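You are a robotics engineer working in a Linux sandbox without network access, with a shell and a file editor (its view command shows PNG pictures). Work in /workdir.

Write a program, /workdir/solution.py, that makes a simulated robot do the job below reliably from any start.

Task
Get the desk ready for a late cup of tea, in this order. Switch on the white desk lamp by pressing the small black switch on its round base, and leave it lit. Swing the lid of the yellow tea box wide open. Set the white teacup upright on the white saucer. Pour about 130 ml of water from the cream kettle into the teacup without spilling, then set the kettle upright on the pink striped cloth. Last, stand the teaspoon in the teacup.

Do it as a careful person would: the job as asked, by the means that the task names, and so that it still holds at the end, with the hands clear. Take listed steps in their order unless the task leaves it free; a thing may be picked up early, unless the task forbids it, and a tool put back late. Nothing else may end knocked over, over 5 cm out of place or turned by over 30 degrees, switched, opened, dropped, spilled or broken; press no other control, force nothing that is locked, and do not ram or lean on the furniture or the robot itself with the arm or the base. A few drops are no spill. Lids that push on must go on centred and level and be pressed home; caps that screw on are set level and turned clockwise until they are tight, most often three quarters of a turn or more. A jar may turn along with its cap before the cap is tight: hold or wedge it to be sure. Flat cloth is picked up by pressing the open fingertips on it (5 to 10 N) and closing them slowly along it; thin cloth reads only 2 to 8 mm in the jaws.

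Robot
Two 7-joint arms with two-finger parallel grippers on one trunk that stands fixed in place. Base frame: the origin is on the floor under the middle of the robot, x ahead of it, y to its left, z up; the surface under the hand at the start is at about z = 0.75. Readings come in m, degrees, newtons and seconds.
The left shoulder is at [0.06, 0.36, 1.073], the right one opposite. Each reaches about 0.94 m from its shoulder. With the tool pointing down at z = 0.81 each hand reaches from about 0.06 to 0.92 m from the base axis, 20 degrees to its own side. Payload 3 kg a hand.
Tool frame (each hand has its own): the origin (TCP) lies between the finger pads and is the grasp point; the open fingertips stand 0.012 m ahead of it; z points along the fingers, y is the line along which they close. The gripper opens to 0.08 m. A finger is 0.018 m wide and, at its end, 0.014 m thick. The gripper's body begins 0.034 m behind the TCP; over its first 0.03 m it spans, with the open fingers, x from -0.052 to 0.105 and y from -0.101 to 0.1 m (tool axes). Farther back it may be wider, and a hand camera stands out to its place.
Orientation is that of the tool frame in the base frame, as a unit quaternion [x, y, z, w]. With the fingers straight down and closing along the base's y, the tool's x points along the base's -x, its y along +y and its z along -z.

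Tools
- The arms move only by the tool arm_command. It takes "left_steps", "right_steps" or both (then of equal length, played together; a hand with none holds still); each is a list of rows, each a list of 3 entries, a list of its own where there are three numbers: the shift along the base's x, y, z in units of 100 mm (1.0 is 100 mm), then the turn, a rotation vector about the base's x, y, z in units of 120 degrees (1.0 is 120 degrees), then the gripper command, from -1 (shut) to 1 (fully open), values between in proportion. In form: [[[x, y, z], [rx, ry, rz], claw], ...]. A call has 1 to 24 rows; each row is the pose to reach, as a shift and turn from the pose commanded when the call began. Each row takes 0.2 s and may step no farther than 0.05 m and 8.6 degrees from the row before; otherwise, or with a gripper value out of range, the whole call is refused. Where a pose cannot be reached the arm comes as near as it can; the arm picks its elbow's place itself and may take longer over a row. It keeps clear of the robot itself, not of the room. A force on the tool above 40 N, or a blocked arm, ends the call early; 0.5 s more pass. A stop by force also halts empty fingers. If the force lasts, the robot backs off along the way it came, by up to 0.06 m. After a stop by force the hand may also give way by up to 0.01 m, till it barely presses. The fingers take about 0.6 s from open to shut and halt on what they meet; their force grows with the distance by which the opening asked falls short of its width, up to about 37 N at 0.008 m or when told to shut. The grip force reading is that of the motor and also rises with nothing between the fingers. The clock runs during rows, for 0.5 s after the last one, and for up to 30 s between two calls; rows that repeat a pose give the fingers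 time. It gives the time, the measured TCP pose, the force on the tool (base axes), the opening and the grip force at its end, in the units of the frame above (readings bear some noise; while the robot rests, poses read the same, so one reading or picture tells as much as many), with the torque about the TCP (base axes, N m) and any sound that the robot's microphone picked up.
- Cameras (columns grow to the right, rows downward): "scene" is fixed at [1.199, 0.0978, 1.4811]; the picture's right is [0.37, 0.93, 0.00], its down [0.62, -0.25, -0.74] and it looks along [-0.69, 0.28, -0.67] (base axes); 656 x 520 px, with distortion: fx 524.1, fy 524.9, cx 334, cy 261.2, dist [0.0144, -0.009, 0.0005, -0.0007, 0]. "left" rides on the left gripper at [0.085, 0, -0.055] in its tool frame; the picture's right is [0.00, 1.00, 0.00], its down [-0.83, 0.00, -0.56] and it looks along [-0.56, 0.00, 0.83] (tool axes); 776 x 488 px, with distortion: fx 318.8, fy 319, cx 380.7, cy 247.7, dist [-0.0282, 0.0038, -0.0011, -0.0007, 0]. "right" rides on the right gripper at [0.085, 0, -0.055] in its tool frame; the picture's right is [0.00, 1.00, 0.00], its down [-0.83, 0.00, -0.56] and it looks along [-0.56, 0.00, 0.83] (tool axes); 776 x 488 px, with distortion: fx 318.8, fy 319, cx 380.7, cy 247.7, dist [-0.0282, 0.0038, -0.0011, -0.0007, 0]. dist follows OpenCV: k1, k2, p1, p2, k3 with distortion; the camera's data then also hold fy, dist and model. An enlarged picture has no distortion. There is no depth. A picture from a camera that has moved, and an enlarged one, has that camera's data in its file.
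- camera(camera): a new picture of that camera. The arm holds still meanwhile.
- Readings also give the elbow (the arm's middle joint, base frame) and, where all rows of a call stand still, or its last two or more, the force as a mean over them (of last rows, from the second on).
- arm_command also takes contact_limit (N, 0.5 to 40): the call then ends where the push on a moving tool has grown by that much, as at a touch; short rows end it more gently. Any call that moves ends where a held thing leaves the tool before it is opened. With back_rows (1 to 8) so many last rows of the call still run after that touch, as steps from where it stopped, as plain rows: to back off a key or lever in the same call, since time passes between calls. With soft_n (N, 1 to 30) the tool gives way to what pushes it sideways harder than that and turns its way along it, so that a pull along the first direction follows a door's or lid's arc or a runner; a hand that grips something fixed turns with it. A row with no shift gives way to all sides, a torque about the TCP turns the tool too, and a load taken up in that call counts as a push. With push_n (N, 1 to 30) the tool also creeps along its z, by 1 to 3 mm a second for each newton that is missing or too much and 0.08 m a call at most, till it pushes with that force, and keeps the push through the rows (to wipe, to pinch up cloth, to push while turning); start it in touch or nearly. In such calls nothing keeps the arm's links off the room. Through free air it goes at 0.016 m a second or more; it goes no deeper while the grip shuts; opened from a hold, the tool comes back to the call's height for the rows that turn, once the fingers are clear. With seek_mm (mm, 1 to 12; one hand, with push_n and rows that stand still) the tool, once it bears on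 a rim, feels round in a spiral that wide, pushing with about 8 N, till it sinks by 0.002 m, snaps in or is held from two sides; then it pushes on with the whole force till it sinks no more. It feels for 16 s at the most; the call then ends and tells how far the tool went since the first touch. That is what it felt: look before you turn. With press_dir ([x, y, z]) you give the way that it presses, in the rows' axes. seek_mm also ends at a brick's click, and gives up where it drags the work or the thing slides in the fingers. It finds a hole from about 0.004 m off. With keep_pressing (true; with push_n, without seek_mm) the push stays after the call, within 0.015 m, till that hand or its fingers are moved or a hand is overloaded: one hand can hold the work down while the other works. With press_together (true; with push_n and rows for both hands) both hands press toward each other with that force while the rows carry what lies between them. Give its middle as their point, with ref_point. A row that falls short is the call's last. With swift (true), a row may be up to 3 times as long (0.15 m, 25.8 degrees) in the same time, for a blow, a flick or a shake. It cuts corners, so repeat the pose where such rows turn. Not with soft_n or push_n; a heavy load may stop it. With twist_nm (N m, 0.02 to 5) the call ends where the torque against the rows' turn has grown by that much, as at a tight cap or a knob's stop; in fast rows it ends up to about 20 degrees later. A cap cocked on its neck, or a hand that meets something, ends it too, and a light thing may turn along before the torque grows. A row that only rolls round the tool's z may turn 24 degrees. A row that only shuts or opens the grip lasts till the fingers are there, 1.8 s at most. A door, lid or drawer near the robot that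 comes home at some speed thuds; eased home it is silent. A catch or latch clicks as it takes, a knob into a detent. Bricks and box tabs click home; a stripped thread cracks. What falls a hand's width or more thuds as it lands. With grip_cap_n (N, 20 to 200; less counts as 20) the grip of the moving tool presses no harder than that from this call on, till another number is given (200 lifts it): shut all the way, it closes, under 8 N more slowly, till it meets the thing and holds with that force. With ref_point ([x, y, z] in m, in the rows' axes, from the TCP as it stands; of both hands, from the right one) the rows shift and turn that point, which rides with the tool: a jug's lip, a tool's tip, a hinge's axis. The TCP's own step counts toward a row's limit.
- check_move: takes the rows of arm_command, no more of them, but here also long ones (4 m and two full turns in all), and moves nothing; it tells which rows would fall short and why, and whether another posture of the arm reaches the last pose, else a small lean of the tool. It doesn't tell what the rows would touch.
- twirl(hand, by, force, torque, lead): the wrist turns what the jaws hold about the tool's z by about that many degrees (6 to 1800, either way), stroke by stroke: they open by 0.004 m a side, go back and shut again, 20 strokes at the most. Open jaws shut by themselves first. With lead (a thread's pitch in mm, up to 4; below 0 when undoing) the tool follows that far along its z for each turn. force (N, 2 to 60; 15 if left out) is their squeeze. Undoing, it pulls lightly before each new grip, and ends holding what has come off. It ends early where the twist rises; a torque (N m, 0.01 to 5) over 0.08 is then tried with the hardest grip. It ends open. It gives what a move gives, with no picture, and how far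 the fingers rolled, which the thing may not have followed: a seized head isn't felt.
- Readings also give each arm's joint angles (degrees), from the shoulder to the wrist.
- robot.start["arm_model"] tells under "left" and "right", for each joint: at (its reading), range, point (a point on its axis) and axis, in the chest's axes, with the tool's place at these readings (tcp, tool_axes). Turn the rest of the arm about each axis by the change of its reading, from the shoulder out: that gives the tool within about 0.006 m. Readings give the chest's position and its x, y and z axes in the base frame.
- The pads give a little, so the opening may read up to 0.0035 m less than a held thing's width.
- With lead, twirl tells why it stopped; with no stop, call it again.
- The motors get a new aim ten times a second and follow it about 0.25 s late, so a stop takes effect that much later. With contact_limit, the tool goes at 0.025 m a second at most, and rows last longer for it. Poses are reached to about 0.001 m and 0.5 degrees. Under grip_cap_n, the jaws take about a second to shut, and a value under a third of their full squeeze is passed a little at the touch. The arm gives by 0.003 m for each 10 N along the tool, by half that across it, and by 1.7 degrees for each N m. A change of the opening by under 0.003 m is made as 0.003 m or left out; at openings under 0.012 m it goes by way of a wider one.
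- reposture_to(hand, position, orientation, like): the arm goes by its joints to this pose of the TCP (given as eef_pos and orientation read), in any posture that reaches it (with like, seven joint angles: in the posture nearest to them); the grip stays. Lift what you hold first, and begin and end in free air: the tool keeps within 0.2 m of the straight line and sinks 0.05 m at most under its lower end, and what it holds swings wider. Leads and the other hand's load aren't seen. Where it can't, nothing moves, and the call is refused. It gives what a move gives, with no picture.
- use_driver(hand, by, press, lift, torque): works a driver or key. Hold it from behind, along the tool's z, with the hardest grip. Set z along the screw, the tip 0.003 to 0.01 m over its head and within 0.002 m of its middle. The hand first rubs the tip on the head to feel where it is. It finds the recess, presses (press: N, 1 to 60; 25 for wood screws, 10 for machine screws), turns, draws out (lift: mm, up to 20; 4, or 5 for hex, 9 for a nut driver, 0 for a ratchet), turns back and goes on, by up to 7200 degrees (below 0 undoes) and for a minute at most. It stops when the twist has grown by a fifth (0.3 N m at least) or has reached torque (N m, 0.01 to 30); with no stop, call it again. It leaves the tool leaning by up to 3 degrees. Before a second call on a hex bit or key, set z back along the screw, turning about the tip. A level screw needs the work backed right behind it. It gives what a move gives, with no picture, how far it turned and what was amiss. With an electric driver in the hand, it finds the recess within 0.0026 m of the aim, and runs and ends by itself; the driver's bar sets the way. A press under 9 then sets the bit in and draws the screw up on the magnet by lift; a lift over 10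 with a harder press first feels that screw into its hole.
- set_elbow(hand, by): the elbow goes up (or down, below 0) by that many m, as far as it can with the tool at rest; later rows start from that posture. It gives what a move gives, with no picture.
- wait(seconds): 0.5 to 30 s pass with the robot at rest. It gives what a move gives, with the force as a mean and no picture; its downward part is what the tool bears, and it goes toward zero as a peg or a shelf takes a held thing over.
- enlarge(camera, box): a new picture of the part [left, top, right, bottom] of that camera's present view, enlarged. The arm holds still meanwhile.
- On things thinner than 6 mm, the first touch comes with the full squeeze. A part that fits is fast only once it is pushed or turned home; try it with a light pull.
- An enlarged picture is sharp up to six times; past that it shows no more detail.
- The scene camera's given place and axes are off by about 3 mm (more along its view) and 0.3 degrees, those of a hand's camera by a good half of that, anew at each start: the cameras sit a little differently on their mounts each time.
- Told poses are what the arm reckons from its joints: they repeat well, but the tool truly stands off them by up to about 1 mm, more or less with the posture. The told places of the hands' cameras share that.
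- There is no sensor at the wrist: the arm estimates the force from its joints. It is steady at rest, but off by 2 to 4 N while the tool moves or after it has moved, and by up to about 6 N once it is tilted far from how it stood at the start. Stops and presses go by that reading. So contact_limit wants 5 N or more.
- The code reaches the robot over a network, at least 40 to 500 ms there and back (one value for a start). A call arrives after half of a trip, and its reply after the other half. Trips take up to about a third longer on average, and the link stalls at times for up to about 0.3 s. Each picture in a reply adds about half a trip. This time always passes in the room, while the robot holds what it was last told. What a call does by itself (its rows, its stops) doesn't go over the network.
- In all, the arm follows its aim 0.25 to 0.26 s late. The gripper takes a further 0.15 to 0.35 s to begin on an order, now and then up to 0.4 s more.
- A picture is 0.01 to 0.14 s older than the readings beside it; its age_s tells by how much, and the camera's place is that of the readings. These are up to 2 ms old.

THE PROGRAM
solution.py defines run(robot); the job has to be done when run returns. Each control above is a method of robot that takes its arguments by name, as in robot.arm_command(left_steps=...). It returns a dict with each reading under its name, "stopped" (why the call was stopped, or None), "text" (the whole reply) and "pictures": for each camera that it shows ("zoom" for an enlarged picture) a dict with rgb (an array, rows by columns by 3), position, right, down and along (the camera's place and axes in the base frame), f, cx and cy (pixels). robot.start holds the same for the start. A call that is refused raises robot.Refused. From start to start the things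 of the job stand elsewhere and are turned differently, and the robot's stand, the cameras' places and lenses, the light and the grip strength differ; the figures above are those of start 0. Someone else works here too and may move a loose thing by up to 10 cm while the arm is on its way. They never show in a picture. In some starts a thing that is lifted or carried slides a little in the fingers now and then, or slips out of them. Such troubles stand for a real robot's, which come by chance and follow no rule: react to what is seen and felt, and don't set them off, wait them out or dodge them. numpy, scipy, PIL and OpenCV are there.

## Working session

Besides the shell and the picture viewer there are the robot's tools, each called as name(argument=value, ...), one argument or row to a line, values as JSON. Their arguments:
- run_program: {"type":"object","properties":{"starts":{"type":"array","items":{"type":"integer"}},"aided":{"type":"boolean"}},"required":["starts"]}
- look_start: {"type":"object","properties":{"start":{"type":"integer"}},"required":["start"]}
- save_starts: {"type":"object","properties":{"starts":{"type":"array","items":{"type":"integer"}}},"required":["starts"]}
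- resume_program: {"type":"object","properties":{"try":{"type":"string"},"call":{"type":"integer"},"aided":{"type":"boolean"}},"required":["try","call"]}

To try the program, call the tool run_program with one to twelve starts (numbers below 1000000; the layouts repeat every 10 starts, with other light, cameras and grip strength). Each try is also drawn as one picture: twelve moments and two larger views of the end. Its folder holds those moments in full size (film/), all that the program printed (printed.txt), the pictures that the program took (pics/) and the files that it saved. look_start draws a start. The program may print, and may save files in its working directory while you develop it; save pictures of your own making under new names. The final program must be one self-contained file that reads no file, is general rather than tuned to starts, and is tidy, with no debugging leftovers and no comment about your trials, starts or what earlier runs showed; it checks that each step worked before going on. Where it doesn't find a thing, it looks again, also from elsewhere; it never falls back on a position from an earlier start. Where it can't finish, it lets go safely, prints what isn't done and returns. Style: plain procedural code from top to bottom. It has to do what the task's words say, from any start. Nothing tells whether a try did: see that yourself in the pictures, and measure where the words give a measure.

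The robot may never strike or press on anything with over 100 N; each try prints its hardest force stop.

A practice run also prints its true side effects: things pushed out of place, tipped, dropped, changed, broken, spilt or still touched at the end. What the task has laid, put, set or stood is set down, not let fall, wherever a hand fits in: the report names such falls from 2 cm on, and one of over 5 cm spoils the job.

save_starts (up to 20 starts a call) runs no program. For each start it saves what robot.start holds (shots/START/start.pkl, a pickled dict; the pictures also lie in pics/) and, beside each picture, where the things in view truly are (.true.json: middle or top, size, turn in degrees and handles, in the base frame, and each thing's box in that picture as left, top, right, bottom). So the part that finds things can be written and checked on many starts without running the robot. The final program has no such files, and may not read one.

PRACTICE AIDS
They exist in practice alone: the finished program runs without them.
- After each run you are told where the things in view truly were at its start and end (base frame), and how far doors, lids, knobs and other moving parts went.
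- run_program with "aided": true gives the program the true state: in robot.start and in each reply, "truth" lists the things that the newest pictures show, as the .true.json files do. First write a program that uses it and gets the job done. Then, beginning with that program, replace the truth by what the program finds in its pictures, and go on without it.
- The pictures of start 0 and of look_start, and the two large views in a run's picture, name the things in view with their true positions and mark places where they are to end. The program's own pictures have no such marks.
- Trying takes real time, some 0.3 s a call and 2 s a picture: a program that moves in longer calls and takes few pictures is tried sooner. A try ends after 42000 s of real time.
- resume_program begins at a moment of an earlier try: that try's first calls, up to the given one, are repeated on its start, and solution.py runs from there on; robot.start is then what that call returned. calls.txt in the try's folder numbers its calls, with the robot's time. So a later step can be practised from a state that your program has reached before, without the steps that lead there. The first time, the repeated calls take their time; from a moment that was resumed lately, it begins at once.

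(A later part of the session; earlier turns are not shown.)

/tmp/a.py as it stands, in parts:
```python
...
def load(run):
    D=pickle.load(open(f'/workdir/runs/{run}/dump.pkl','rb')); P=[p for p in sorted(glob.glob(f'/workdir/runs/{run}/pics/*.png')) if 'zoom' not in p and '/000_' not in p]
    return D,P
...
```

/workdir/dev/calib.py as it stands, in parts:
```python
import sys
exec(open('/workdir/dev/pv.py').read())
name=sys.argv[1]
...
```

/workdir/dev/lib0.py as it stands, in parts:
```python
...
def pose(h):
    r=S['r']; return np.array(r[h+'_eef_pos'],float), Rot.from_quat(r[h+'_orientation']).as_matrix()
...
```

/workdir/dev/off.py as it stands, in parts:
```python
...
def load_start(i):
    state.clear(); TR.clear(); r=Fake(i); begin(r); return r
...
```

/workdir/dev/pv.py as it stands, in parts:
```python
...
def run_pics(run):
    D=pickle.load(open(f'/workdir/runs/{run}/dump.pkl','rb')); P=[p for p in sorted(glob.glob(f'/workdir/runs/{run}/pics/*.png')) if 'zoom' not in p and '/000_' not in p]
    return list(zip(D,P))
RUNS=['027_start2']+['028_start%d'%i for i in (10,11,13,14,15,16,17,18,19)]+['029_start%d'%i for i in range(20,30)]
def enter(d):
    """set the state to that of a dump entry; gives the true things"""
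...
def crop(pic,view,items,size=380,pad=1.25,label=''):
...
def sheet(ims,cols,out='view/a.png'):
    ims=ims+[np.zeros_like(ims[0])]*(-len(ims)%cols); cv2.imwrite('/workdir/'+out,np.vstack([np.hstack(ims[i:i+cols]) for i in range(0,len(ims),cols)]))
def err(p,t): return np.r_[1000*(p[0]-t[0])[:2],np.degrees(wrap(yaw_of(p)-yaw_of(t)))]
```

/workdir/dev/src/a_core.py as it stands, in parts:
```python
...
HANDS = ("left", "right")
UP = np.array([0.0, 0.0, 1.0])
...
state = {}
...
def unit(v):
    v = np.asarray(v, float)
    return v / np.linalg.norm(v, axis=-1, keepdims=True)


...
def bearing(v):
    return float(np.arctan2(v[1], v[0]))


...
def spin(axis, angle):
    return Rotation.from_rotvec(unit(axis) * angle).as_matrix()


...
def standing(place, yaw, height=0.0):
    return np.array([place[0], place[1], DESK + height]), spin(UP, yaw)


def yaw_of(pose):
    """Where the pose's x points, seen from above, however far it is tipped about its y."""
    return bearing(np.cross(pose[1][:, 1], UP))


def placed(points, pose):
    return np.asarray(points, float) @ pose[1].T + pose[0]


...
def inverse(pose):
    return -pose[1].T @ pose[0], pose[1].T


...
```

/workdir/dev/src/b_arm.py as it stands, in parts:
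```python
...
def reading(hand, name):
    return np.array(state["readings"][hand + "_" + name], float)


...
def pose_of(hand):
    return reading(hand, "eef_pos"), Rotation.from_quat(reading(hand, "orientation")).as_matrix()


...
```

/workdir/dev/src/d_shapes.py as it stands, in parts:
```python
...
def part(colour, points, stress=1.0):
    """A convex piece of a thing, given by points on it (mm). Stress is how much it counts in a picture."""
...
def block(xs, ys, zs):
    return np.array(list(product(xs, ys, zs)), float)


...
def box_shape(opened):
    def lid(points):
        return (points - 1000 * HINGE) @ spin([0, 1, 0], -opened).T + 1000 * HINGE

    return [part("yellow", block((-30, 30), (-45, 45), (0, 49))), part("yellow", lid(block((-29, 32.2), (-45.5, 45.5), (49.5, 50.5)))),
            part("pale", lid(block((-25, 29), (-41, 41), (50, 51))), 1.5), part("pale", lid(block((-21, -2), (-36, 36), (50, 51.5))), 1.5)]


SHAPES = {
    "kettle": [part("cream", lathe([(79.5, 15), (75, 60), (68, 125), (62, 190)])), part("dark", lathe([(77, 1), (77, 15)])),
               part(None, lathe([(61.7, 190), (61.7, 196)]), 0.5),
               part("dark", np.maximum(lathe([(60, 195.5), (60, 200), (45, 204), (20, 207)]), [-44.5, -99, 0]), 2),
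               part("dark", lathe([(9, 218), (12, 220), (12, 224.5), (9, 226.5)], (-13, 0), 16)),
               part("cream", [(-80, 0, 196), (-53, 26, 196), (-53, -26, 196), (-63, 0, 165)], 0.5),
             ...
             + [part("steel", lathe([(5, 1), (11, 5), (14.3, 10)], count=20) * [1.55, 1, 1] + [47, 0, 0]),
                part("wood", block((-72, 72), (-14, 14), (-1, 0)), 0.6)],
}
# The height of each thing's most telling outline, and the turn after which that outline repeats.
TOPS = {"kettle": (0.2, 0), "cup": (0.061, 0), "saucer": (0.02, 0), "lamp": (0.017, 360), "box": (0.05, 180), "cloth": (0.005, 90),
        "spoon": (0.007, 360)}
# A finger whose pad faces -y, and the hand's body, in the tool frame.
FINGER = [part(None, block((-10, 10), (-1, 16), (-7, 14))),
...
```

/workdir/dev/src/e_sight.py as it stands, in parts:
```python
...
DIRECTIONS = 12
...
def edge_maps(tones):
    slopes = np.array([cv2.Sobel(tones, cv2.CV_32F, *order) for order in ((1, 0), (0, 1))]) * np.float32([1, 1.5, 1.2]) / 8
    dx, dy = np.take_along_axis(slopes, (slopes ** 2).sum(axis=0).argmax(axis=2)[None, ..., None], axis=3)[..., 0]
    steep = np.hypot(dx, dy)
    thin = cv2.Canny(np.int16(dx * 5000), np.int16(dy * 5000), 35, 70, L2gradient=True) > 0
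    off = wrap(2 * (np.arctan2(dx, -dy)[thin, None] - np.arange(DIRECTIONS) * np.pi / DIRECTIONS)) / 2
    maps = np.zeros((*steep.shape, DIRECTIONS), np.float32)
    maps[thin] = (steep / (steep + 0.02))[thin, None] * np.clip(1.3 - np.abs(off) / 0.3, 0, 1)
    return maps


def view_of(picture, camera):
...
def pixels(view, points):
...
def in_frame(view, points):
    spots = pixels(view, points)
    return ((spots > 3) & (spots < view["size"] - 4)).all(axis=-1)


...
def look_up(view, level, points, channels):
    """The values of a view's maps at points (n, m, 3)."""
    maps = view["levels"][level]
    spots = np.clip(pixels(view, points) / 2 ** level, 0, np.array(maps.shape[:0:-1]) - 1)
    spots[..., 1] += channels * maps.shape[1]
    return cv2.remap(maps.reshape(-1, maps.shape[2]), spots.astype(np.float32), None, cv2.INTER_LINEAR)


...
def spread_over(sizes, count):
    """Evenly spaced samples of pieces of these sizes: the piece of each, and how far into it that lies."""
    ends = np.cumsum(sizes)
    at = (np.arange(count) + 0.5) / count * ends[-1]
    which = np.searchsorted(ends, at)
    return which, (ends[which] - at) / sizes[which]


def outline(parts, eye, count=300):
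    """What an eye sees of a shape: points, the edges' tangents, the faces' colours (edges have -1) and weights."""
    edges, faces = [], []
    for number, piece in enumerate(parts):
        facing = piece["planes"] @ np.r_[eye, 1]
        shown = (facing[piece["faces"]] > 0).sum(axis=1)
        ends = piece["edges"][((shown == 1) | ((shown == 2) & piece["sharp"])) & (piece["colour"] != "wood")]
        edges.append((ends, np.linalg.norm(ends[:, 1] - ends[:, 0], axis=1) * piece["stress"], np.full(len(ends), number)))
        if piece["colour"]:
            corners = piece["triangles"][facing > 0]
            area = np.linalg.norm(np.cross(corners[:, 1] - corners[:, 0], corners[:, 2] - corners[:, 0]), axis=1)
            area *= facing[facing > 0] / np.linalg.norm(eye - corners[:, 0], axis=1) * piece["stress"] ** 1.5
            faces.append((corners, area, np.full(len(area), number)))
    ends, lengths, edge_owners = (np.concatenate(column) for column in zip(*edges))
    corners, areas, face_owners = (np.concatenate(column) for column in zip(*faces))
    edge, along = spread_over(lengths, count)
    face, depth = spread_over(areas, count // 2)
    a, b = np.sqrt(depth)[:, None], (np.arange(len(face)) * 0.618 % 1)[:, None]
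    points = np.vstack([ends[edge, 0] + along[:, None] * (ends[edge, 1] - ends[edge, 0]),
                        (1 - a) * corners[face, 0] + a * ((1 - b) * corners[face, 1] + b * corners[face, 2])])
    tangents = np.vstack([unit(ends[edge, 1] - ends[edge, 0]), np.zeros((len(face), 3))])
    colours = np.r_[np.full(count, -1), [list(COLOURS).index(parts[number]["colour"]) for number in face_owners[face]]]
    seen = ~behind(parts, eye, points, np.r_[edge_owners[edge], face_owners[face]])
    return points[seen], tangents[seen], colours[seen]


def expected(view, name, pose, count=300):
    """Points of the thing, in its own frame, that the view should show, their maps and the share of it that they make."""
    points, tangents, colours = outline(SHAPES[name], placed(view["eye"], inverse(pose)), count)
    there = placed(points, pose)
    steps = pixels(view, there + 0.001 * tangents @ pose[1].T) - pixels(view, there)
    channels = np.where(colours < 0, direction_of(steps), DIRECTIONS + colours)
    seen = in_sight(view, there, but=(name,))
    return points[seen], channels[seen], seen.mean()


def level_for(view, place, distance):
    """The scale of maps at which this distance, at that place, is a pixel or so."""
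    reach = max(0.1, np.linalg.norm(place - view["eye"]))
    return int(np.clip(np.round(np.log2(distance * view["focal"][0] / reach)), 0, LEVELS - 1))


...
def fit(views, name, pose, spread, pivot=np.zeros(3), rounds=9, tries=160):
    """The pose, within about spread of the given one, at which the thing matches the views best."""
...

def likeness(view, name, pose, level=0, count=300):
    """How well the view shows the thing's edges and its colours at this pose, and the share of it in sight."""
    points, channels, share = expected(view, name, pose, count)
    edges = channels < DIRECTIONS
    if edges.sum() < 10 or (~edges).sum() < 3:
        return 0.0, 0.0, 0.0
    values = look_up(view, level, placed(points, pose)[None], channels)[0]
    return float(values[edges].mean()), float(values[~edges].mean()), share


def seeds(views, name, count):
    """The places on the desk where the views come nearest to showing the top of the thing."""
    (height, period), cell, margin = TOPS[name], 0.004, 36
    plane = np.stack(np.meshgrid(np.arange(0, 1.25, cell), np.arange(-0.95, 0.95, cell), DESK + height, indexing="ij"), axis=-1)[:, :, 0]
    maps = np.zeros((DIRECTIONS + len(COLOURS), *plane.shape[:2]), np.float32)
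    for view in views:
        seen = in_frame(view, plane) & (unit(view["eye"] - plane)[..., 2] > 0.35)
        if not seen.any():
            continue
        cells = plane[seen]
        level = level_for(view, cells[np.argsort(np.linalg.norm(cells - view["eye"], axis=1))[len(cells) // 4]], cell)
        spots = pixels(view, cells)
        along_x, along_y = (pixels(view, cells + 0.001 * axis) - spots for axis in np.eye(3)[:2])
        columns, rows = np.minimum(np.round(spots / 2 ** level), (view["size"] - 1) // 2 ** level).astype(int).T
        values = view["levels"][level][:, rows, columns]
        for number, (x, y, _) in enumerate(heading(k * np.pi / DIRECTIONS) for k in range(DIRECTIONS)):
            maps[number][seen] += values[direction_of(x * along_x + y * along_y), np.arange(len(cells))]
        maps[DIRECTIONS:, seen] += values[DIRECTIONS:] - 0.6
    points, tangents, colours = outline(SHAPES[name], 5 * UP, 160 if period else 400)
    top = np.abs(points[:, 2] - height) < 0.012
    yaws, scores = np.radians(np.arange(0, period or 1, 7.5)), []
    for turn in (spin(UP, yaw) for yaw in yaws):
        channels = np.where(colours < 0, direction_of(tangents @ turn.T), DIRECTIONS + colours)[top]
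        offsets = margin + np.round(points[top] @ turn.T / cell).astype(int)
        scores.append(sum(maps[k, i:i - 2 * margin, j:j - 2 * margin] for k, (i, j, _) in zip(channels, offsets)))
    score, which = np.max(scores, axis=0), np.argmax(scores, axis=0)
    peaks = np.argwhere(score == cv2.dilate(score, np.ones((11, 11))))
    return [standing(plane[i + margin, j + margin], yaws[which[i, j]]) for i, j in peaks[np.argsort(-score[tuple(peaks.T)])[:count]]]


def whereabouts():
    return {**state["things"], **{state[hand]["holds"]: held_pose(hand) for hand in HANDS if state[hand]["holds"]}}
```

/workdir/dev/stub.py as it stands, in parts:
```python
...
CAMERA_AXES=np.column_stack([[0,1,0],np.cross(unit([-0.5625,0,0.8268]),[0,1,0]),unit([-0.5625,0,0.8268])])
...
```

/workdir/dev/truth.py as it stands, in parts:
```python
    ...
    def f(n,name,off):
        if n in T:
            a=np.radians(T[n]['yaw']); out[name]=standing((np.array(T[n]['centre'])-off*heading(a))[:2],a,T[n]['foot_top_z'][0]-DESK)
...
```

View /workdir/view/a.png

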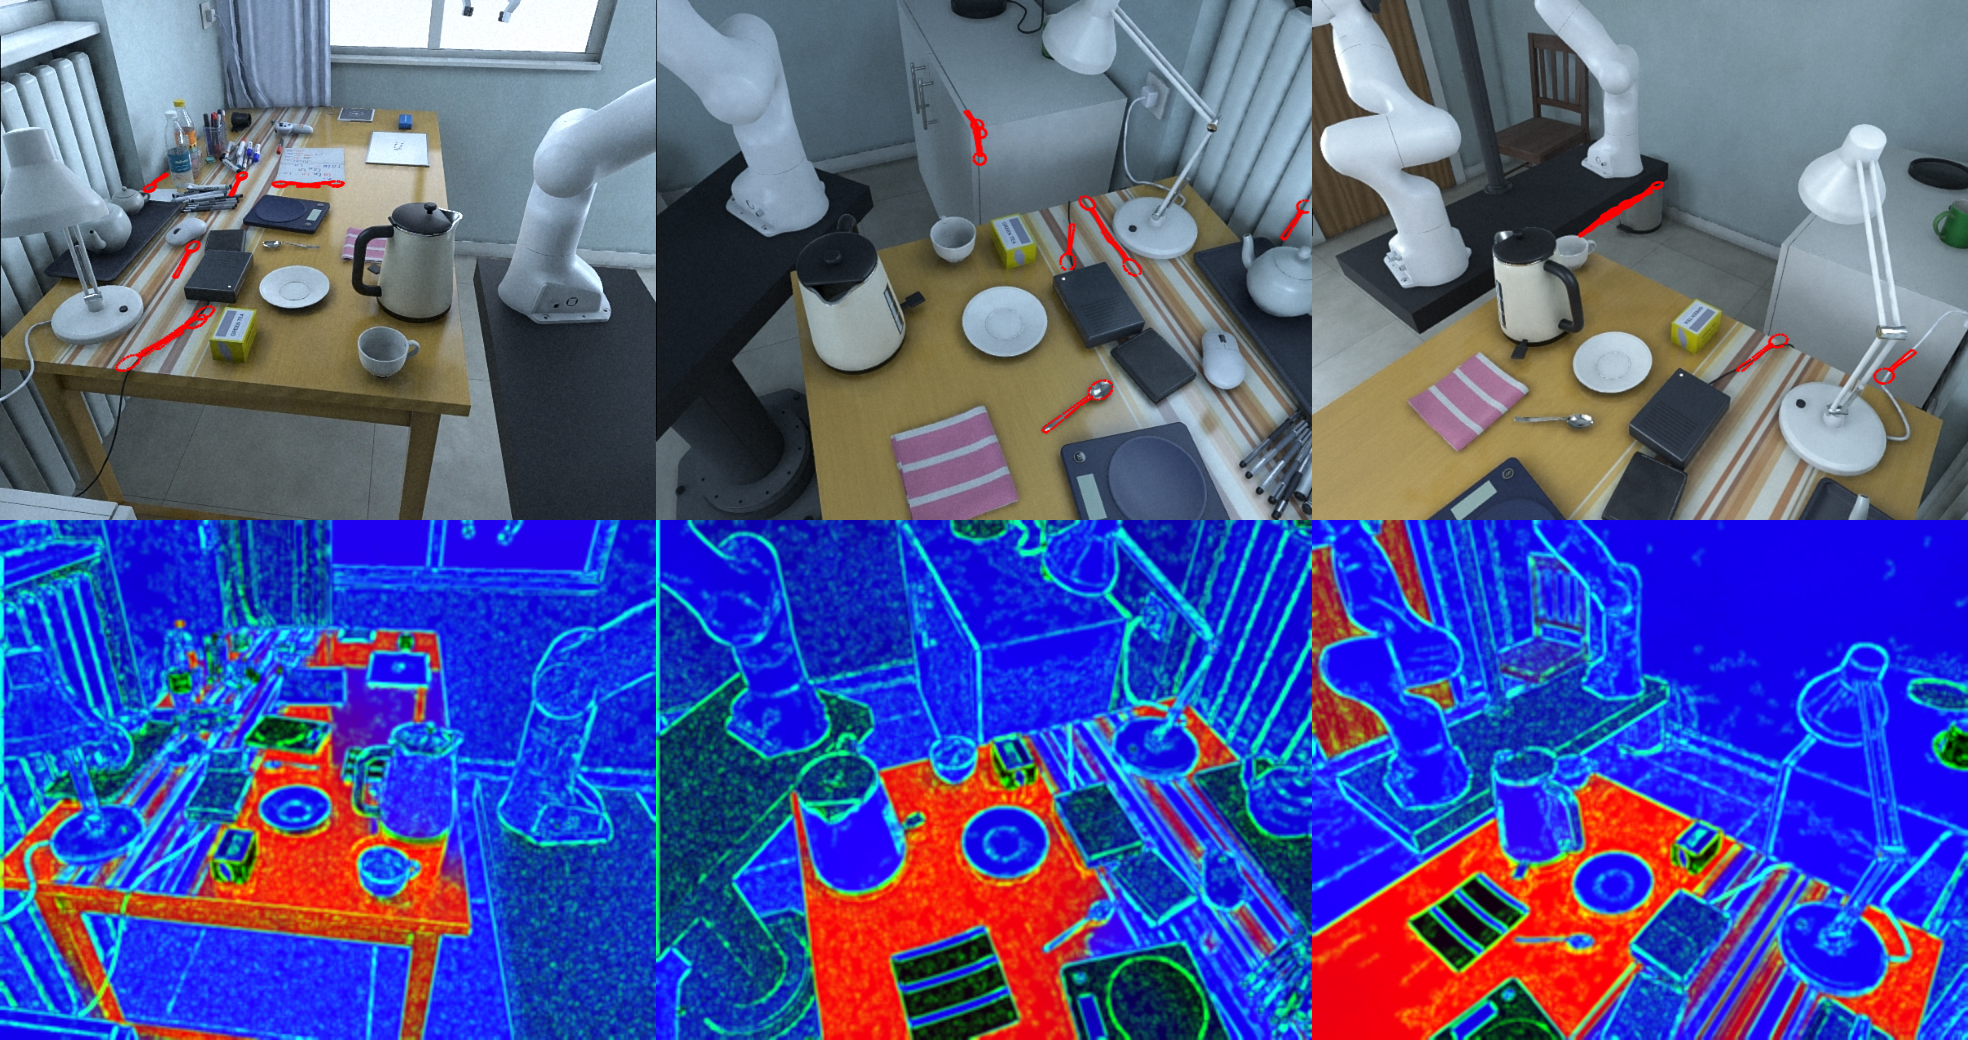

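```bash
cd /workdir && python3 - <<'E'
p='dev/src/d_shapes.py'; s=open(p).read()
s=s.replace('''part("wood", block((-72, 72), (-14, 14), (-1, 0)), 0.6)],''','''part("wood", block((-82, 82), (-17, 17), (-1, 0)), 0.55)],''')
s=s.replace('''# A finger whose''','''# How much a thing's colours count against its edges.
COLOUR_WEIGHTS = {"kettle": 0.5, "cup": 0.5, "saucer": 0.5, "lamp": 0.5, "box": 1, "cloth": 1.5, "spoon": 3}
# A finger whose''')
open(p,'w').write(s)
p='dev/src/e_sight.py'; s=open(p).read()
s=s.replace('''def outline(parts, eye, count=300):
    """What an eye sees of a shape: points, the edges' tangents, the faces' colours (edges have -1) and weights."""
    edges, faces = [], []''','''def outline(name, eye, count=450):
    """What an eye sees of a thing, in its own frame: points, the edges' tangents and the faces' colours (-1 on edges)."""
    parts, edges, faces = SHAPES[name], [], []''')
s=s.replace('''    edge, along = spread_over(lengths, count)
    face, depth = spread_over(areas, count // 2)''','''    edge, along = spread_over(lengths, int(count / (1 + COLOUR_WEIGHTS[name])))
    face, depth = spread_over(areas, count - len(edge))''').replace("np.full(count, -1)","np.full(len(edge), -1)")
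s=s.replace("def expected(view, name, pose, count=300):","def expected(view, name, pose, count=450):").replace("outline(SHAPES[name], placed","outline(name, placed")
s=s.replace("outline(SHAPES[name], 5 * UP, 160 if period else 400)","outline(name, 5 * UP, 240 if period else 600)")
s=s.replace("def likeness(view, name, pose, level=0, count=300):","def likeness(view, name, pose, level=0, count=450):")
open(p,'w').write(s)
p='dev/pv.py'; s=open(p).read(); s=s.replace("outline(SHAPES[name],","outline(name,"); open(p,'w').write(s)
E
cat > /tmp/t.py <<'E'
exec(open('/workdir/dev/pv.py').read())
from collections import defaultdict
R=defaultdict(list)
for run in RUNS:
    load_start(int(run.split('start')[1])); L=run_pics(run)[:3]; V=[]
    for d,p in L: T=enter(d); V.append(view_of(load(p),d['cam']))
    V=[V[0]]+sorted(V[1:],key=lambda v:np.linalg.norm(v['eye']-T['spoon'][0]))
    for n in ('spoon',):
        for key,vs in (('all',V),('scene',V[:1]),('near',V[1:2]),('far',V[2:])):
            S=seeds(vs,n,12)
            e=[np.linalg.norm((s[0]-T[n][0])[:2]) for s in S]; k=[i for i,x in enumerate(e) if x<0.022]
            R[n,key].append(k[0] if k else 99)
for k,v in R.items(): print(k,v)
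E
timeout 570 python3 /tmp/t.py
```

```text
('spoon', 'all') [0, 0, 0, 7, 0, 0, 0, 0, 0, 0, 0, 0, 0, 1, 0, 0, 0, 0, 0, 0]
('spoon', 'scene') [0, 0, 0, 2, 1, 0, 0, 0, 0, 0, 0, 0, 0, 0, 0, 0, 0, 0, 0, 0]
('spoon', 'near') [1, 6, 1, 1, 0, 1, 0, 6, 6, 0, 8, 2, 0, 3, 1, 4, 0, 5, 5, 1]
('spoon', 'far') [99, 99, 99, 99, 99, 4, 99, 99, 99, 99, 99, 99, 10, 99, 99, 99, 7, 99, 99, 99]
```

```bash
cd /workdir && python3 - <<'E'
p='dev/src/e_sight.py'; s=open(p).read()
a=s.index('def likeness('); b=s.index('def seeds(')
s=s[:a]+'''def likeness(view, name, pose, slack=0.001, count=450):
    """How well the view shows the thing's edges and its colours at this pose, and the share of it in sight."""
    points, channels, share = expected(view, name, pose, count)
    edges = channels < DIRECTIONS
    if min(edges.sum(), (~edges).sum()) < 0.012 * count:
        return np.zeros(3)
    values = look_up(view, level_for(view, pose[0], slack), placed(points, pose)[None], channels)[0]
    return np.array([values[edges].mean(), values[~edges].mean(), share])


'''+s[b:]
open(p,'w').write(s)
E
cat > /tmp/t.py <<'E'
exec(open('/workdir/dev/pv.py').read())
def flat(shift,turn): return np.array([shift,shift,0,0,0,turn])
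def settle(views,name,pose):
    period=TOPS[name][1]
    poses=[fit([v],name,pose,flat(0.007,0.08*bool(period)),rounds=6,tries=80) for v in views]
    if name not in ('saucer','cloth') and period<360:
        turns=np.radians(np.arange(0,360,period or 7.5))
        sc=[sum((lambda l:l[2]*(l[0]+COLOUR_WEIGHTS[name]*(l[1]-0.5)-0.15))(likeness(v,name,standing(p[0],yaw_of(p)+t),0.003,240)) for v,p in zip(views,poses)) for t in turns]
        t=turns[np.argmax(sc)]; poses=[standing(p[0],yaw_of(p)+t) for p in poses]
    return [fit([v],name,p,flat(0.003,0.06)) for v,p in zip(views,poses)]
out=[]
for run in RUNS[int(sys.argv[1])::2]:
    load_start(int(run.split('start')[1])); L=run_pics(run)[:3]; V=[]
    for d,p in L: T=enter(d); V.append(view_of(load(p),d['cam']))
    V=[V[0]]+sorted(V[1:],key=lambda v:np.linalg.norm(v['eye']-T['spoon'][0]))
    for n in SHAPES:
        state['things']={k:v for k,v in T.items() if k=='kettle' or n=='spoon'}
        for s in seeds(V,n,9 if n=='spoon' else 4):
            P=settle(V,n,s); out.append((run,n,[err(p,T[n]) for p in P],[likeness(v,n,p) for v,p in zip(V,P)]))
pickle.dump(out,open('/tmp/o%s.pkl'%sys.argv[1],'wb'))
E
export OMP_NUM_THREADS=1; time (python3 /tmp/t.py 0 & python3 /tmp/t.py 1; wait)
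cat > /tmp/u.py <<'E'
import pickle,numpy as np
np.set_printoptions(precision=2,suppress=True,linewidth=200)
O=pickle.load(open('/tmp/o0.pkl','rb'))+pickle.load(open('/tmp/o1.pkl','rb'))
for n in dict.fromkeys(o[1] for o in O):
    print(n)
    for k,vn in enumerate(('scene','near','far')):
        A=[(o[2][k],o[3][k]) for o in O if o[1]==n and o[3][k][2]>0.3]
        t=np.array([np.r_[np.hypot(*e[:2]),abs(e[2]),l] for e,l in A if np.hypot(*e[:2])<25]); f=np.array([l for e,l in A if np.hypot(*e[:2])>40])
        print('  ',vn,len(t),'err',np.percentile(t[:,0],[50,100]).round(),'yaw',np.percentile(t[:,1],[50,90,100]).round(),'e',np.percentile(t[:,2],[0,10,50]),'c',np.percentile(t[:,3],[0,10,50]),'| false e',np.percentile(f[:,0],[50,90,100]),'c',np.percentile(f[:,1],[50,90,100]))
E
python3 /tmp/u.py
```

```text
kettle
   scene 20 err [ 6. 12.] yaw [0. 1. 1.] e [0.37 0.38 0.43] c [0.78 0.83 0.92] | false e [0.03 0.07 0.15] c [0.61 0.73 0.77]
   near 20 err [3. 9.] yaw [0. 1. 1.] e [0.29 0.33 0.42] c [0.75 0.81 0.9 ] | false e [0.05 0.13 0.23] c [0.49 0.59 0.69]
   far 20 err [ 5. 12.] yaw [1. 2. 4.] e [0.2  0.25 0.33] c [0.71 0.74 0.78] | false e [0.04 0.1  0.14] c [0.48 0.59 0.73]
cup
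   scene 20 err [ 6. 16.] yaw [ 82. 160. 161.] e [0.34 0.41 0.52] c [0.86 0.87 0.97] | false e [0.07 0.18 0.33] c [0.9  0.99 1.  ]
   near 13 err [5. 7.] yaw [ 77. 161. 164.] e [0.39 0.43 0.47] c [0.83 0.84 0.94] | false e [0.07 0.16 0.22] c [0.94 0.99 1.  ]
   far 18 err [ 5. 16.] yaw [ 80. 157. 164.] e [0.25 0.29 0.37] c [0.75 0.76 0.84] | false e [0.07 0.15 0.23] c [0.97 1.   1.  ]
saucer
   scene 20 err [ 4. 11.] yaw [ 90. 100. 179.] e [0.7  0.75 0.82] c [0.94 0.96 0.98] | false e [0.15 0.3  0.69] c [0.97 0.99 1.  ]
   near 20 err [4. 9.] yaw [ 91. 102. 178.] e [0.65 0.71 0.79] c [0.94 0.97 0.99] | false e [0.2  0.69 0.74] c [0.98 1.   1.  ]
   far 20 err [ 6. 15.] yaw [ 89. 100. 179.] e [0.62 0.65 0.69] c [0.95 0.96 0.98] | false e [0.25 0.37 0.69] c [0.98 1.   1.  ]
lamp
   scene 20 err [ 4. 15.] yaw [  1.   1. 131.] e [0.05 0.53 0.69] c [0.71 0.83 0.92] | false e [0.11 0.44 0.46] c [0.8  0.85 0.88]
   near 20 err [ 6. 14.] yaw [  2.   4. 128.] e [0.29 0.33 0.36] c [0.72 0.8  0.84] | false e [0.15 0.43 0.54] c [0.79 0.85 1.  ]
   far 20 err [ 7. 14.] yaw [  4.   6. 128.] e [0.18 0.24 0.28] c [0.71 0.73 0.76] | false e [0.14 0.19 0.26] c [0.76 0.82 0.99]
box
   scene 20 err [ 5. 13.] yaw [179. 180. 180.] e [0.23 0.25 0.32] c [0.67 0.75 0.8 ] | false e [0.11 0.16 0.22] c [0.57 0.66 0.78]
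   near 20 err [ 7. 13.] yaw [178. 180. 180.] e [0.25 0.25 0.28] c [0.72 0.75 0.81] | false e [0.13 0.19 0.24] c [0.43 0.55 0.64]
   far 18 err [ 9. 16.] yaw [173. 178. 178.] e [0.06 0.13 0.27] c [0.43 0.67 0.79] | false e [0.16 0.19 0.23] c [0.56 0.59 0.86]
cloth
   scene 18 err [ 4. 11.] yaw [90. 91. 91.] e [0.51 0.53 0.61] c [0.69 0.73 0.74] | false e [0.2  0.54 0.9 ] c [0.02 0.13 0.51]
   near 17 err [ 3. 10.] yaw [90. 90. 91.] e [0.31 0.42 0.7 ] c [0.52 0.56 0.73] | false e [0.02 0.19 0.46] c [0.02 0.03 0.5 ]
   far 4 err [ 7. 10.] yaw [91. 91. 91.] e [0.57 0.57 0.6 ] c [0.63 0.64 0.65] | false e [0.1  0.35 0.38] c [0.03 0.04 0.04]
spoon
   scene 21 err [ 4. 20.] yaw [ 0.  1. 35.] e [0.08 0.34 0.44] c [0.73 0.76 0.91] | false e [0.2  0.3  0.37] c [0.63 0.75 0.85]
   near 22 err [ 4. 25.] yaw [ 0.  2. 33.] e [0.08 0.23 0.3 ] c [0.61 0.63 0.69] | false e [0.19 0.29 0.48] c [0.61 0.7  0.78]
   far 20 err [ 7. 18.] yaw [ 2.  7. 11.] e [0.05 0.07 0.16] c [0.59 0.61 0.67] | false e [0.19 0.35 0.43] c [0.61 0.7  0.81]
real	1m37.041s
user	3m11.449s
sys	0m0.710s
```

```bash
cd /workdir && cat > /tmp/t2.py <<'E'
exec(open('/workdir/dev/pv.py').read())
np.set_printoptions(precision=2)
def flat(shift,turn): return np.array([shift,shift,0,0,0,turn])
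ims=[]
for run in ('029_start21','029_start24'):
    load_start(int(run.split('start')[1])); L=run_pics(run)[:3]; V=[]
    for d,p in L: T=enter(d); V.append(view_of(load(p),d['cam']))
    v=V[0]
    for n in ('cup','box'):
        p=fit([v],n,T[n],flat(0.007,0.08)); ims.append(crop(load(L[0][1]),v,[(n,p)],300))
        for sl in (0.001,0.003):
            print(n,sl,*[likeness(v,n,standing(p[0],yaw_of(p)+t),sl)[:2] for t in np.radians(range(0,360,45 if n=='cup' else 180))])
        m=np.clip(v['levels'][0][:12].max(0),0,1); pic=dict(rgb=np.uint8(np.dstack([m]*3)*255)); ims.append(crop(pic,v,[(n,p)],300))
sheet(ims,4)
E
python3 /tmp/t2.py
```

```text
cup 0.001 [0.55 0.94] [0.5  0.93] [0.46 0.84] [0.49 0.85] [0.52 0.97] [0.57 0.93] [0.53 0.89] [0.46 0.85]
cup 0.003 [0.55 0.94] [0.5  0.93] [0.46 0.84] [0.49 0.85] [0.52 0.97] [0.57 0.93] [0.53 0.89] [0.46 0.85]
box 0.001 [0.37 0.85] [0.2  0.82]
box 0.003 [0.37 0.85] [0.2  0.82]
cup 0.001 [0.58 0.96] [0.5  0.81] [0.45 0.87] [0.48 0.94] [0.45 0.86] [0.5 0.9] [0.52 0.98] [0.57 0.96]
cup 0.003 [0.58 0.96] [0.5  0.81] [0.45 0.87] [0.48 0.94] [0.45 0.86] [0.5 0.9] [0.52 0.98] [0.57 0.96]
box 0.001 [0.3  0.85] [0.17 0.83]
box 0.003 [0.3  0.85] [0.17 0.83]
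```

View /workdir/view/a.png

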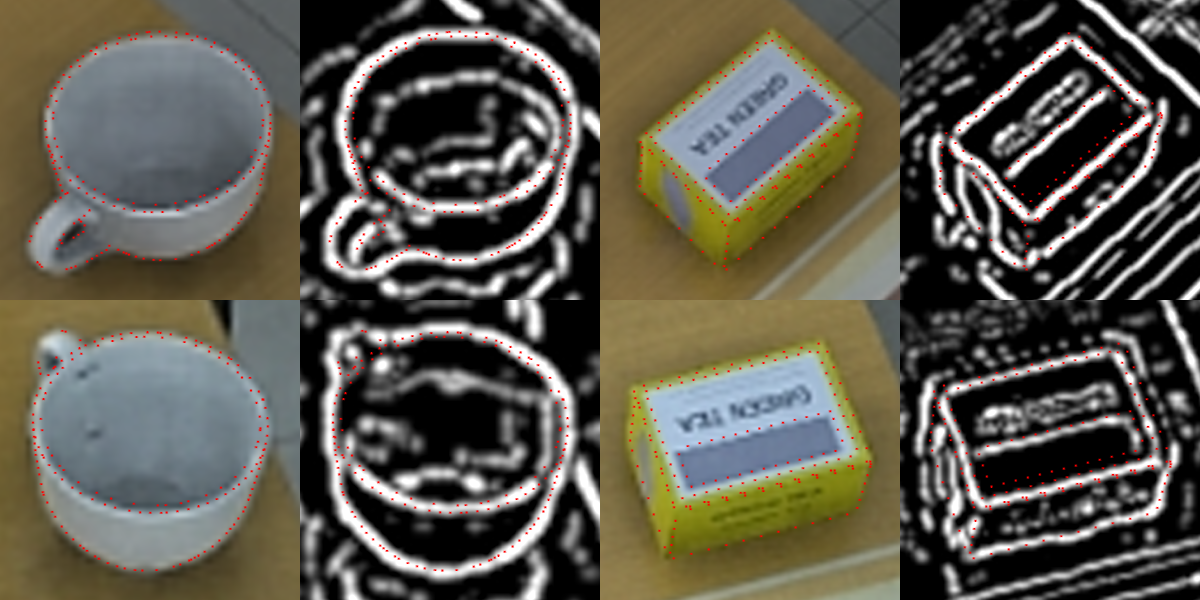

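```bash
cd /workdir && python3 - <<'E'
p='dev/src/e_sight.py'; s=open(p).read()
s=s.replace("(steep / (steep + 0.02))","(steep / (steep + 0.035))")
a=s.index('def likeness('); b=s.index('def seeds(')
s=s[:a]+'''def likeness(view, name, pose, slack=0.001, count=450):
    """How well the view shows the thing at this pose.

    Gives the match (about 1 for the thing itself, under 0.5 for anything else), the share of the
    thing that is in sight, and the sum of the evidence that it is there.
    """
    points, channels, share = expected(view, name, pose, count)
    edges = channels < DIRECTIONS
    if min(edges.sum(), (~edges).sum()) < 0.012 * count:
        return np.zeros(3)
    values = look_up(view, level_for(view, pose[0], slack), placed(points, pose)[None], channels)[0]
    DBG.append((values[edges].mean(), values[~edges].mean()))
    match = values[edges].mean() / LOOKS[name]["edges"] * np.clip((values[~edges].mean() - 0.4) / (LOOKS[name]["colours"] - 0.4), 0, 1)
    return np.array([match, share, (values - np.where(edges, 0.12, 0.55)).sum() / count])


'''+s[b:]
s=s.replace('''    (height, period), cell, margin = TOPS[name], 0.004, 36''','''    height, period, cell, margin = LOOKS[name]["top"], LOOKS[name]["period"], 0.004, 36''').replace("COLOUR_WEIGHTS[name]",'LOOKS[name]["tint"]')
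s=s.replace('''def whereabouts():''','''def flat(shift, turn):
    return np.array([shift, shift, 0, 0, 0, turn])


def sharpness(view, place):
    """How much a view counts at a place: 1 where a pixel covers less than 2 mm of the desk."""
    ray = view["eye"] - place
    return min(1, 0.002 * view["focal"][0] * np.sqrt(max(0.1, unit(ray)[2])) / np.linalg.norm(ray))


def judged(views, name, poses):
    """One pose from the poses that fit the single views, its match, and how much of the thing was seen."""
    match, share, evidence = np.array([likeness(view, name, pose) for view, pose in zip(views, poses)]).T
    weights = share * [sharpness(view, pose[0]) ** 2 for view, pose in zip(views, poses)] + 1e-6
    trust = weights * (np.maximum(match, 0) ** 3 + 1e-6) / [
        (0.25 + (view["camera"] == "scene") * 0.5 + np.linalg.norm(view["eye"] - pose[0])) ** 2 for view, pose in zip(views, poses)]
    place, ahead = (np.average(values, axis=0, weights=trust) for values in ([p[0] for p in poses], [p[1][:, 0] for p in poses]))
    return {"pose": (place, spin(UP, bearing(ahead))), "match": np.average(match, weights=weights), "seen": weights.sum(),
            "evidence": (evidence * weights / np.maximum(share, 1e-3)).sum()}


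def settled(views, name, guess, shift, turn):
    """Fit the thing to each view by itself, since the cameras disagree a little."""
    poses = [fit([view], name, guess, flat(shift, turn), rounds=6, tries=100) for view in views]
    return [fit([view], name, pose, flat(0.002, turn / 3), rounds=6, tries=100) for view, pose in zip(views, poses)]


def search(views, name):
    """The best of what looks like the thing anywhere on the desk."""
    period, found = LOOKS[name]["period"], []
    for seed in seeds(views, name, LOOKS[name]["seeds"]):
        poses = settled(views, name, seed, 0.007, 0.08 * bool(period))
        found.append((judged(views, name, poses), poses))
    found.sort(key=lambda entry: -entry[0]["evidence"])
    if name in ("kettle", "cup", "box"):
        turned = []
        for _, poses in found[:2]:
            options = [[standing(pose[0], yaw_of(pose) + turn) for pose in poses] for turn in np.radians(np.arange(0, 360, period or 7.5))]
            options.sort(key=lambda option: -sum(likeness(view, name, pose, 0.004, 300)[2] * sharpness(view, pose[0]) ** 2
                                                 for view, pose in zip(views, option)))
            for option in options[:3]:
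                poses = [fit([view], name, pose, flat(0.003, 0.06)) for view, pose in zip(views, option)]
                turned.append((judged(views, name, poses), poses))
        found = turned
    return sorted((entry[0] for entry in found), key=lambda entry: -entry["evidence"] * min(1, entry["match"]))


DBG = []


def whereabouts():''')
open(p,'w').write(s)
p='dev/src/d_shapes.py'; s=open(p).read()
a=s.index("# The height of each"); b=s.index("# A finger whose")
s=s[:a]+'''# For each thing: the height of its most telling outline and the turn after which that repeats (0 if
# it is round), how much its colours count against its edges, how well each of these shows as a
# rule, and how many places are tried in a search.
LOOKS = {name: dict(zip(("top", "period", "tint", "edges", "colours", "seeds"), row)) for name, *row in [
    ("kettle", 0.2, 0, 0.5, 0.36, 0.8, 3), ("cup", 0.061, 0, 0.5, 0.4, 0.8, 4), ("saucer", 0.02, 0, 0.5, 0.7, 0.9, 4),
    ("lamp", 0.017, 360, 0.5, 0.45, 0.8, 6), ("box", 0.05, 180, 1, 0.26, 0.72, 5), ("cloth", 0.003, 90, 1.5, 0.5, 0.65, 4),
    ("spoon", 0.007, 360, 3, 0.35, 0.8, 12)]}
'''+s[b:]
open(p,'w').write(s)
E
cat > dev/tfind.py <<'E'
exec(open('/workdir/dev/pv.py').read())
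out=[]; mode=sys.argv[2]; names=sys.argv[3].split(',') if len(sys.argv)>3 else list(SHAPES)
for run in (RUNS if mode!='start' else list(range(30,60)))[int(sys.argv[1])::2]:
    if mode=='start':
        r=load_start(run); T=dict(state['things']); SHAPES['box']=box_shape(0); V=[view_of(r.start['pictures'][c],c) for c in ('scene','left','right')]
    else:
        load_start(int(run.split('start')[1])); L=run_pics(run)[:3]; V=[]
        for d,p in L: T=enter(d); V.append(view_of(load(p),d['cam']))
        if mode=='scene': V=V[:1]
    state['things']={}
    for n in SHAPES:
        if n not in T: continue
        if n in names:
            t0=time.time(); F=search(V,n); out.append((run,n,[(err(f['pose'],T[n]),f['match'],f['seen'],f['evidence']) for f in F],time.time()-t0))
        state['things'][n]=T[n]
pickle.dump(out,open('/tmp/o%s.pkl'%sys.argv[1],'wb'))
E
cat > dev/tfind.sh <<'E'
cd /workdir; export OMP_NUM_THREADS=1; python3 dev/tfind.py 0 "$@" & python3 dev/tfind.py 1 "$@"; wait
python3 - <<'X'
import pickle,numpy as np
np.set_printoptions(precision=2,suppress=True,linewidth=200)
O=pickle.load(open('/tmp/o0.pkl','rb'))+pickle.load(open('/tmp/o1.pkl','rb'))
for n in dict.fromkeys(o[1] for o in O):
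    A=[o for o in O if o[1]==n]; good=lambda e:np.hypot(*e[:2])<20 and (n in('saucer','cloth') or abs(e[2])<25)
    G=[o[2][0] for o in A if good(o[2][0][0])]; F=[max([f[1] for f in o[2] if np.hypot(*f[0][:2])>40 and f[2]>0.25] or [0]) for o in A]
    print(n,'%d/%d'%(len(G),len(A)),'err',np.percentile([np.hypot(*g[0][:2]) for g in G],[50,100]).round(),'yaw',np.percentile([abs(g[0][2]) for g in G],[50,100]).round(),'match',np.percentile([g[1] for g in G],[0,10,50]),'seen %.2f'%min(g[2] for g in G),'false',np.percentile(F,[50,90,100]),'t %.1f'%np.mean([o[3] for o in A]))
    for o in A:
        if not good(o[2][0][0]): print('    BAD',o[0],o[2][0][0].round(),np.array(o[2][0][1:]),'true:',[np.array(f[1:]) for f in o[2] if good(f[0])][:1])
X
E
time bash dev/tfind.sh home
```

```text
kettle 20/20 err [3. 8.] yaw [0. 2.] match [0.9  0.97 1.07] seen 1.19 false [0.05 0.1  0.23] t 1.8
cup 19/20 err [4. 8.] yaw [ 2. 14.] match [1.03 1.09 1.15] seen 0.89 false [0.21 0.32 0.33] t 1.9
    BAD 029_start24 [ -5.   1. -64.] [1.17 0.88 0.16] true: [array([1.21, 0.85, 0.16])]
saucer 20/20 err [3. 6.] yaw [ 90. 180.] match [0.98 1.02 1.11] seen 1.09 false [0.33 0.77 0.93] t 0.7
lamp 19/20 err [ 3. 12.] yaw [1. 1.] match [0.96 1.06 1.28] seen 0.75 false [0.7  0.81 0.89] t 1.2
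    BAD 029_start20 [-97. -48. 143.] [0.58 1.16 0.18] true: []
box 20/20 err [4. 8.] yaw [0. 1.] match [0.94 1.15 1.31] seen 1.03 false [0.27 0.32 0.48] t 1.2
cloth 18/20 err [3. 5.] yaw [90. 91.] match [0.94 1.01 1.3 ] seen 0.79 false [0.   0.04 0.38] t 0.6
    BAD 028_start14 [ 250. 1286.  -23.] [0. 0. 0.] true: []
    BAD 028_start13 [ 317. 1319.  -37.] [0. 0. 0.] true: []
spoon 20/20 err [4. 8.] yaw [0. 1.] match [0.57 0.64 0.96] seen 1.00 false [0.54 0.67 0.7 ] t 1.9
real	1m42.457s
user	3m19.016s
sys	0m0.973s
```

```bash
cd /workdir && python3 - <<'E'
p='dev/src/e_sight.py'; s=open(p).read()
s=s.replace('''    DBG.append((values[edges].mean(), values[~edges].mean()))
    match = values[edges].mean() / LOOKS[name]["edges"] * np.clip((values[~edges].mean() - 0.4) / (LOOKS[name]["colours"] - 0.4), 0, 1)
''','''    colours = [values[channels == k].mean() for k in set(channels[~edges]) if (channels == k).sum() > 0.01 * count] or [0]
    colour = np.prod(colours) ** (1 / len(colours))
    DBG.append((values[edges].mean(), colour))
    match = values[edges].mean() / LOOKS[name]["edges"] * np.clip((colour - 0.35) / (LOOKS[name]["colours"] - 0.35), 0, 1)
''')
s=s.replace('''    for view in views:
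        seen = in_frame(view, plane)''','''    total = np.full(plane.shape[:2], 0.3, np.float32)
    for view in views:
        seen = in_frame(view, plane)''')
s=s.replace('''        values = view["levels"][level][:, rows, columns]
''','''        weights = sharpness(view, cells) ** 2
        values = view["levels"][level][:, rows, columns] * weights
        total[seen] += weights
''').replace("maps[DIRECTIONS:, seen] += values[DIRECTIONS:] - 0.6\n","maps[DIRECTIONS:, seen] += values[DIRECTIONS:]\n    maps /= total\n")
s=s.replace("    return min(1, 0.002 * view[\"focal\"][0] * np.sqrt(max(0.1, unit(ray)[2])) / np.linalg.norm(ray))","    return np.minimum(1, 0.002 * view[\"focal\"][0] * np.sqrt(np.maximum(0.1, unit(ray)[..., 2])) / np.linalg.norm(ray, axis=-1))")
open(p,'w').write(s)
p='dev/tfind.py'; s=open(p).read()
s=s.replace("f['evidence']) for f in F],time.time()-t0))","f['evidence']) for f in F],time.time()-t0,{k:err(v,T[n])[:2] for k,v in T.items()}))"); open(p,'w').write(s)
p='dev/tfind.sh'; s=open(p).read()
s=s.replace("    for o in A:\n","    print('     high false:',[(str(o[0])[-2:],round(float(f[1]),2),round(float(f[2]),1),min((int(np.hypot(*(v-f[0][:2]))),k) for k,v in o[4].items())) for o in A for f in o[2] if np.hypot(*f[0][:2])>40 and f[2]>0.25 and f[1]>0.62][:10])\n    for o in A:\n"); open(p,'w').write(s)
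E
bash dev/tfind.sh home saucer,lamp,cloth,spoon; bash dev/tfind.sh start
```

```text
saucer 20/20 err [3. 6.] yaw [ 90. 180.] match [0.98 1.02 1.11] seen 1.09 false [0.37 0.94 1.  ] t 0.7
     high false: [('11', 0.78, 0.3, (11, 'kettle')), ('20', 0.73, 0.5, (10, 'kettle')), ('26', 0.95, 0.3, (10, 'kettle')), ('28', 0.87, 0.5, (14, 'kettle')), ('10', 0.68, 0.3, (10, 'kettle')), ('21', 0.94, 0.3, (10, 'kettle')), ('23', 0.83, 0.3, (8, 'kettle')), ('27', 1.0, 0.3, (8, 'kettle'))]
lamp 20/20 err [ 4. 12.] yaw [1. 1.] match [0.83 0.93 1.21] seen 0.75 false [0.69 0.83 0.89] t 1.1
     high false: [('t2', 0.79, 1.2, (85, 'lamp')), ('t2', 0.76, 1.3, (63, 'lamp')), ('t2', 0.75, 1.3, (86, 'lamp')), ('t2', 0.75, 1.3, (105, 'lamp')), ('11', 0.78, 1.1, (68, 'lamp')), ('11', 0.69, 1.2, (108, 'lamp')), ('11', 0.68, 1.1, (100, 'lamp')), ('16', 0.76, 1.3, (104, 'lamp')), ('16', 0.75, 1.3, (72, 'lamp')), ('16', 0.76, 1.2, (99, 'lamp'))]
cloth 20/20 err [3. 5.] yaw [90. 91.] match [0.95 1.03 1.29] seen 0.79 false [0.35 0.43 0.48] t 0.7
     high false: []
spoon 20/20 err [4. 9.] yaw [0. 1.] match [0.49 0.6  0.91] seen 1.00 false [0.51 0.66 1.21] t 1.7
     high false: [('19', 0.65, 1.2, (132, 'lamp')), ('23', 0.69, 0.9, (135, 'lamp')), ('25', 1.21, 0.3, (61, 'cup')), ('29', 0.63, 1.1, (77, 'box'))]
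kettle 26/30 err [3. 6.] yaw [0. 2.] match [0.86 0.98 1.13] seen 1.02 false [0.06 0.18 0.27] t 1.4
     high false: []
    BAD 54 [-19. 115. 166.] [0.04 0.49 0.  ] true: []
    BAD 37 [-52. 152.  59.] [ 0.    0.37 -0.01] true: []
    BAD 47 [-49. 582.  68.] [0.01 1.01 0.02] true: []
    BAD 57 [-42.  84. -51.] [0.1  0.47 0.01] true: []
cup 23/30 err [3. 7.] yaw [ 1. 11.] match [0.88 0.99 1.05] seen 0.53 false [0.21 0.3  0.42] t 1.6
     high false: []
    BAD 44 [ -0.   3. -86.] [0.96 1.51 0.2 ] true: [array([0.92, 1.39, 0.2 ])]
    BAD 54 [ -6.   3. -79.] [1.36 0.52 0.1 ] true: [array([1.25, 0.52, 0.1 ])]
    BAD 56 [  4.  -1. -88.] [1.22 0.99 0.19] true: []
    BAD 35 [-1. -7. 42.] [1.06 0.89 0.14] true: [array([1.07, 0.9 , 0.14])]
    BAD 39 [ 679. -227.  -72.] [0.23 0.93 0.06] true: []
    BAD 43 [ 1.  3. 42.] [1.02 1.7  0.26] true: [array([0.98, 1.7 , 0.25])]
    BAD 55 [ -2.   2. -51.] [1.13 0.64 0.11] true: []
saucer 30/30 err [2. 5.] yaw [ 90. 180.] match [0.78 0.97 1.03] seen 1.09 false [0.27 0.36 0.74] t 0.6
     high false: [('33', 0.74, 0.3, (17, 'kettle'))]
lamp 30/30 err [ 2. 10.] yaw [1. 8.] match [0.72 1.01 1.19] seen 1.03 false [0.68 0.85 0.9 ] t 1.1
     high false: [('32', 0.72, 2.1, (77, 'lamp')), ('32', 0.71, 2.2, (96, 'lamp')), ('32', 0.7, 2.2, (109, 'lamp')), ('32', 0.71, 2.0, (91, 'lamp')), ('36', 0.9, 1.2, (54, 'lamp')), ('36', 0.79, 1.5, (90, 'lamp')), ('36', 0.74, 1.6, (107, 'lamp')), ('36', 0.74, 1.5, (96, 'lamp')), ('40', 0.68, 1.9, (97, 'lamp')), ('40', 0.68, 1.8, (76, 'lamp'))]
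box 30/30 err [2. 5.] yaw [0. 1.] match [0.85 1.07 1.2 ] seen 1.13 false [0.   0.15 0.21] t 1.0
     high false: []
cloth 30/30 err [3. 8.] yaw [90. 91.] match [0.63 0.82 1.04] seen 0.89 false [0.   0.13 0.4 ] t 0.6
     high false: []
spoon 30/30 err [3. 7.] yaw [0. 1.] match [0.62 0.69 0.91] seen 1.55 false [0.5  0.68 0.8 ] t 1.7
     high false: [('44', 0.66, 1.2, (134, 'lamp')), ('46', 0.8, 1.1, (143, 'lamp')), ('52', 0.68, 1.3, (132, 'lamp')), ('37', 0.65, 1.1, (135, 'lamp')), ('39', 0.65, 1.3, (104, 'cup')), ('41', 0.67, 0.8, (130, 'lamp')), ('49', 0.63, 0.7, (135, 'lamp')), ('53', 0.78, 1.4, (134, 'lamp')), ('55', 0.67, 1.5, (136, 'lamp')), ('59', 0.7, 1.5, (137, 'lamp'))]
```

```bash
cd /workdir
cat > /tmp/t.py <<'E'
exec(open('/workdir/dev/pv.py').read())
A=[];ims=[]
for i in range(60):
    r=load_start(i)
    for h in HANDS:
        pic=r.start['pictures'][h]; pose=pose_of(h)
        v=dict(eye=np.array(pic['position']),axes=np.column_stack([pic[k] for k in ('right','down','along')]),focal=np.array([pic['f'],pic['fy']]),middle=np.array([pic['cx'],pic['cy']]),dist=pic['dist'])
        # resample to a common ideal camera
        u,w=np.meshgrid(np.linspace(0.25,0.85,600),np.linspace(0.15,0.65,500)); P=v['eye']+np.dstack([u,w,np.ones_like(u)])@v['axes'].T
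        q=pixels(v,P).astype(np.float32); im=cv2.remap(pic['rgb'][:,:,::-1].copy(),q,None,cv2.INTER_CUBIC); A.append(im)
        if i==0: print(placed(v['eye'],inverse(pose)),pose[1].T@v['axes'],reading(h,'width'),pic['rgb'].shape)
    if i<12: print(pic['rgb'].shape[:2],round(pic['f']),end=' ')
im=np.hstack([A[0],A[7],np.uint8(np.median(A,axis=0))])
C=np.array([0.085,0,-0.055])
for k in range(3):
  for p in block((-9,9),(40,54),(-5,12)):
    l=(p/1000-C)@CAMERA_AXES; cv2.circle(im,(int((l[0]/l[2]-0.25)*1000)+600*k,int((l[1]/l[2]-0.15)*1000)),3,(0,0,255),-1)
cv2.imwrite('view/a.png',im)
E
python3 /tmp/t.py
```

```text
[ 0.085 -0.001 -0.055] [[ 0.    -0.827 -0.563]
 [ 1.    -0.001  0.001]
 [-0.001 -0.563  0.827]] 0.0799 (488, 776, 3)
[ 0.085 -0.    -0.054] [[-0.001 -0.826 -0.564]
 [ 1.    -0.001 -0.   ]
 [-0.    -0.564  0.826]] 0.0799 (488, 776, 3)
(488, 776) 319 (488, 776) 319 (488, 776) 319 (488, 776) 319 (488, 776) 319 (488, 776) 319 (488, 776) 319 (488, 776) 319 (488, 776) 319 (488, 776) 319 (488, 776) 319 (488, 776) 319 
```

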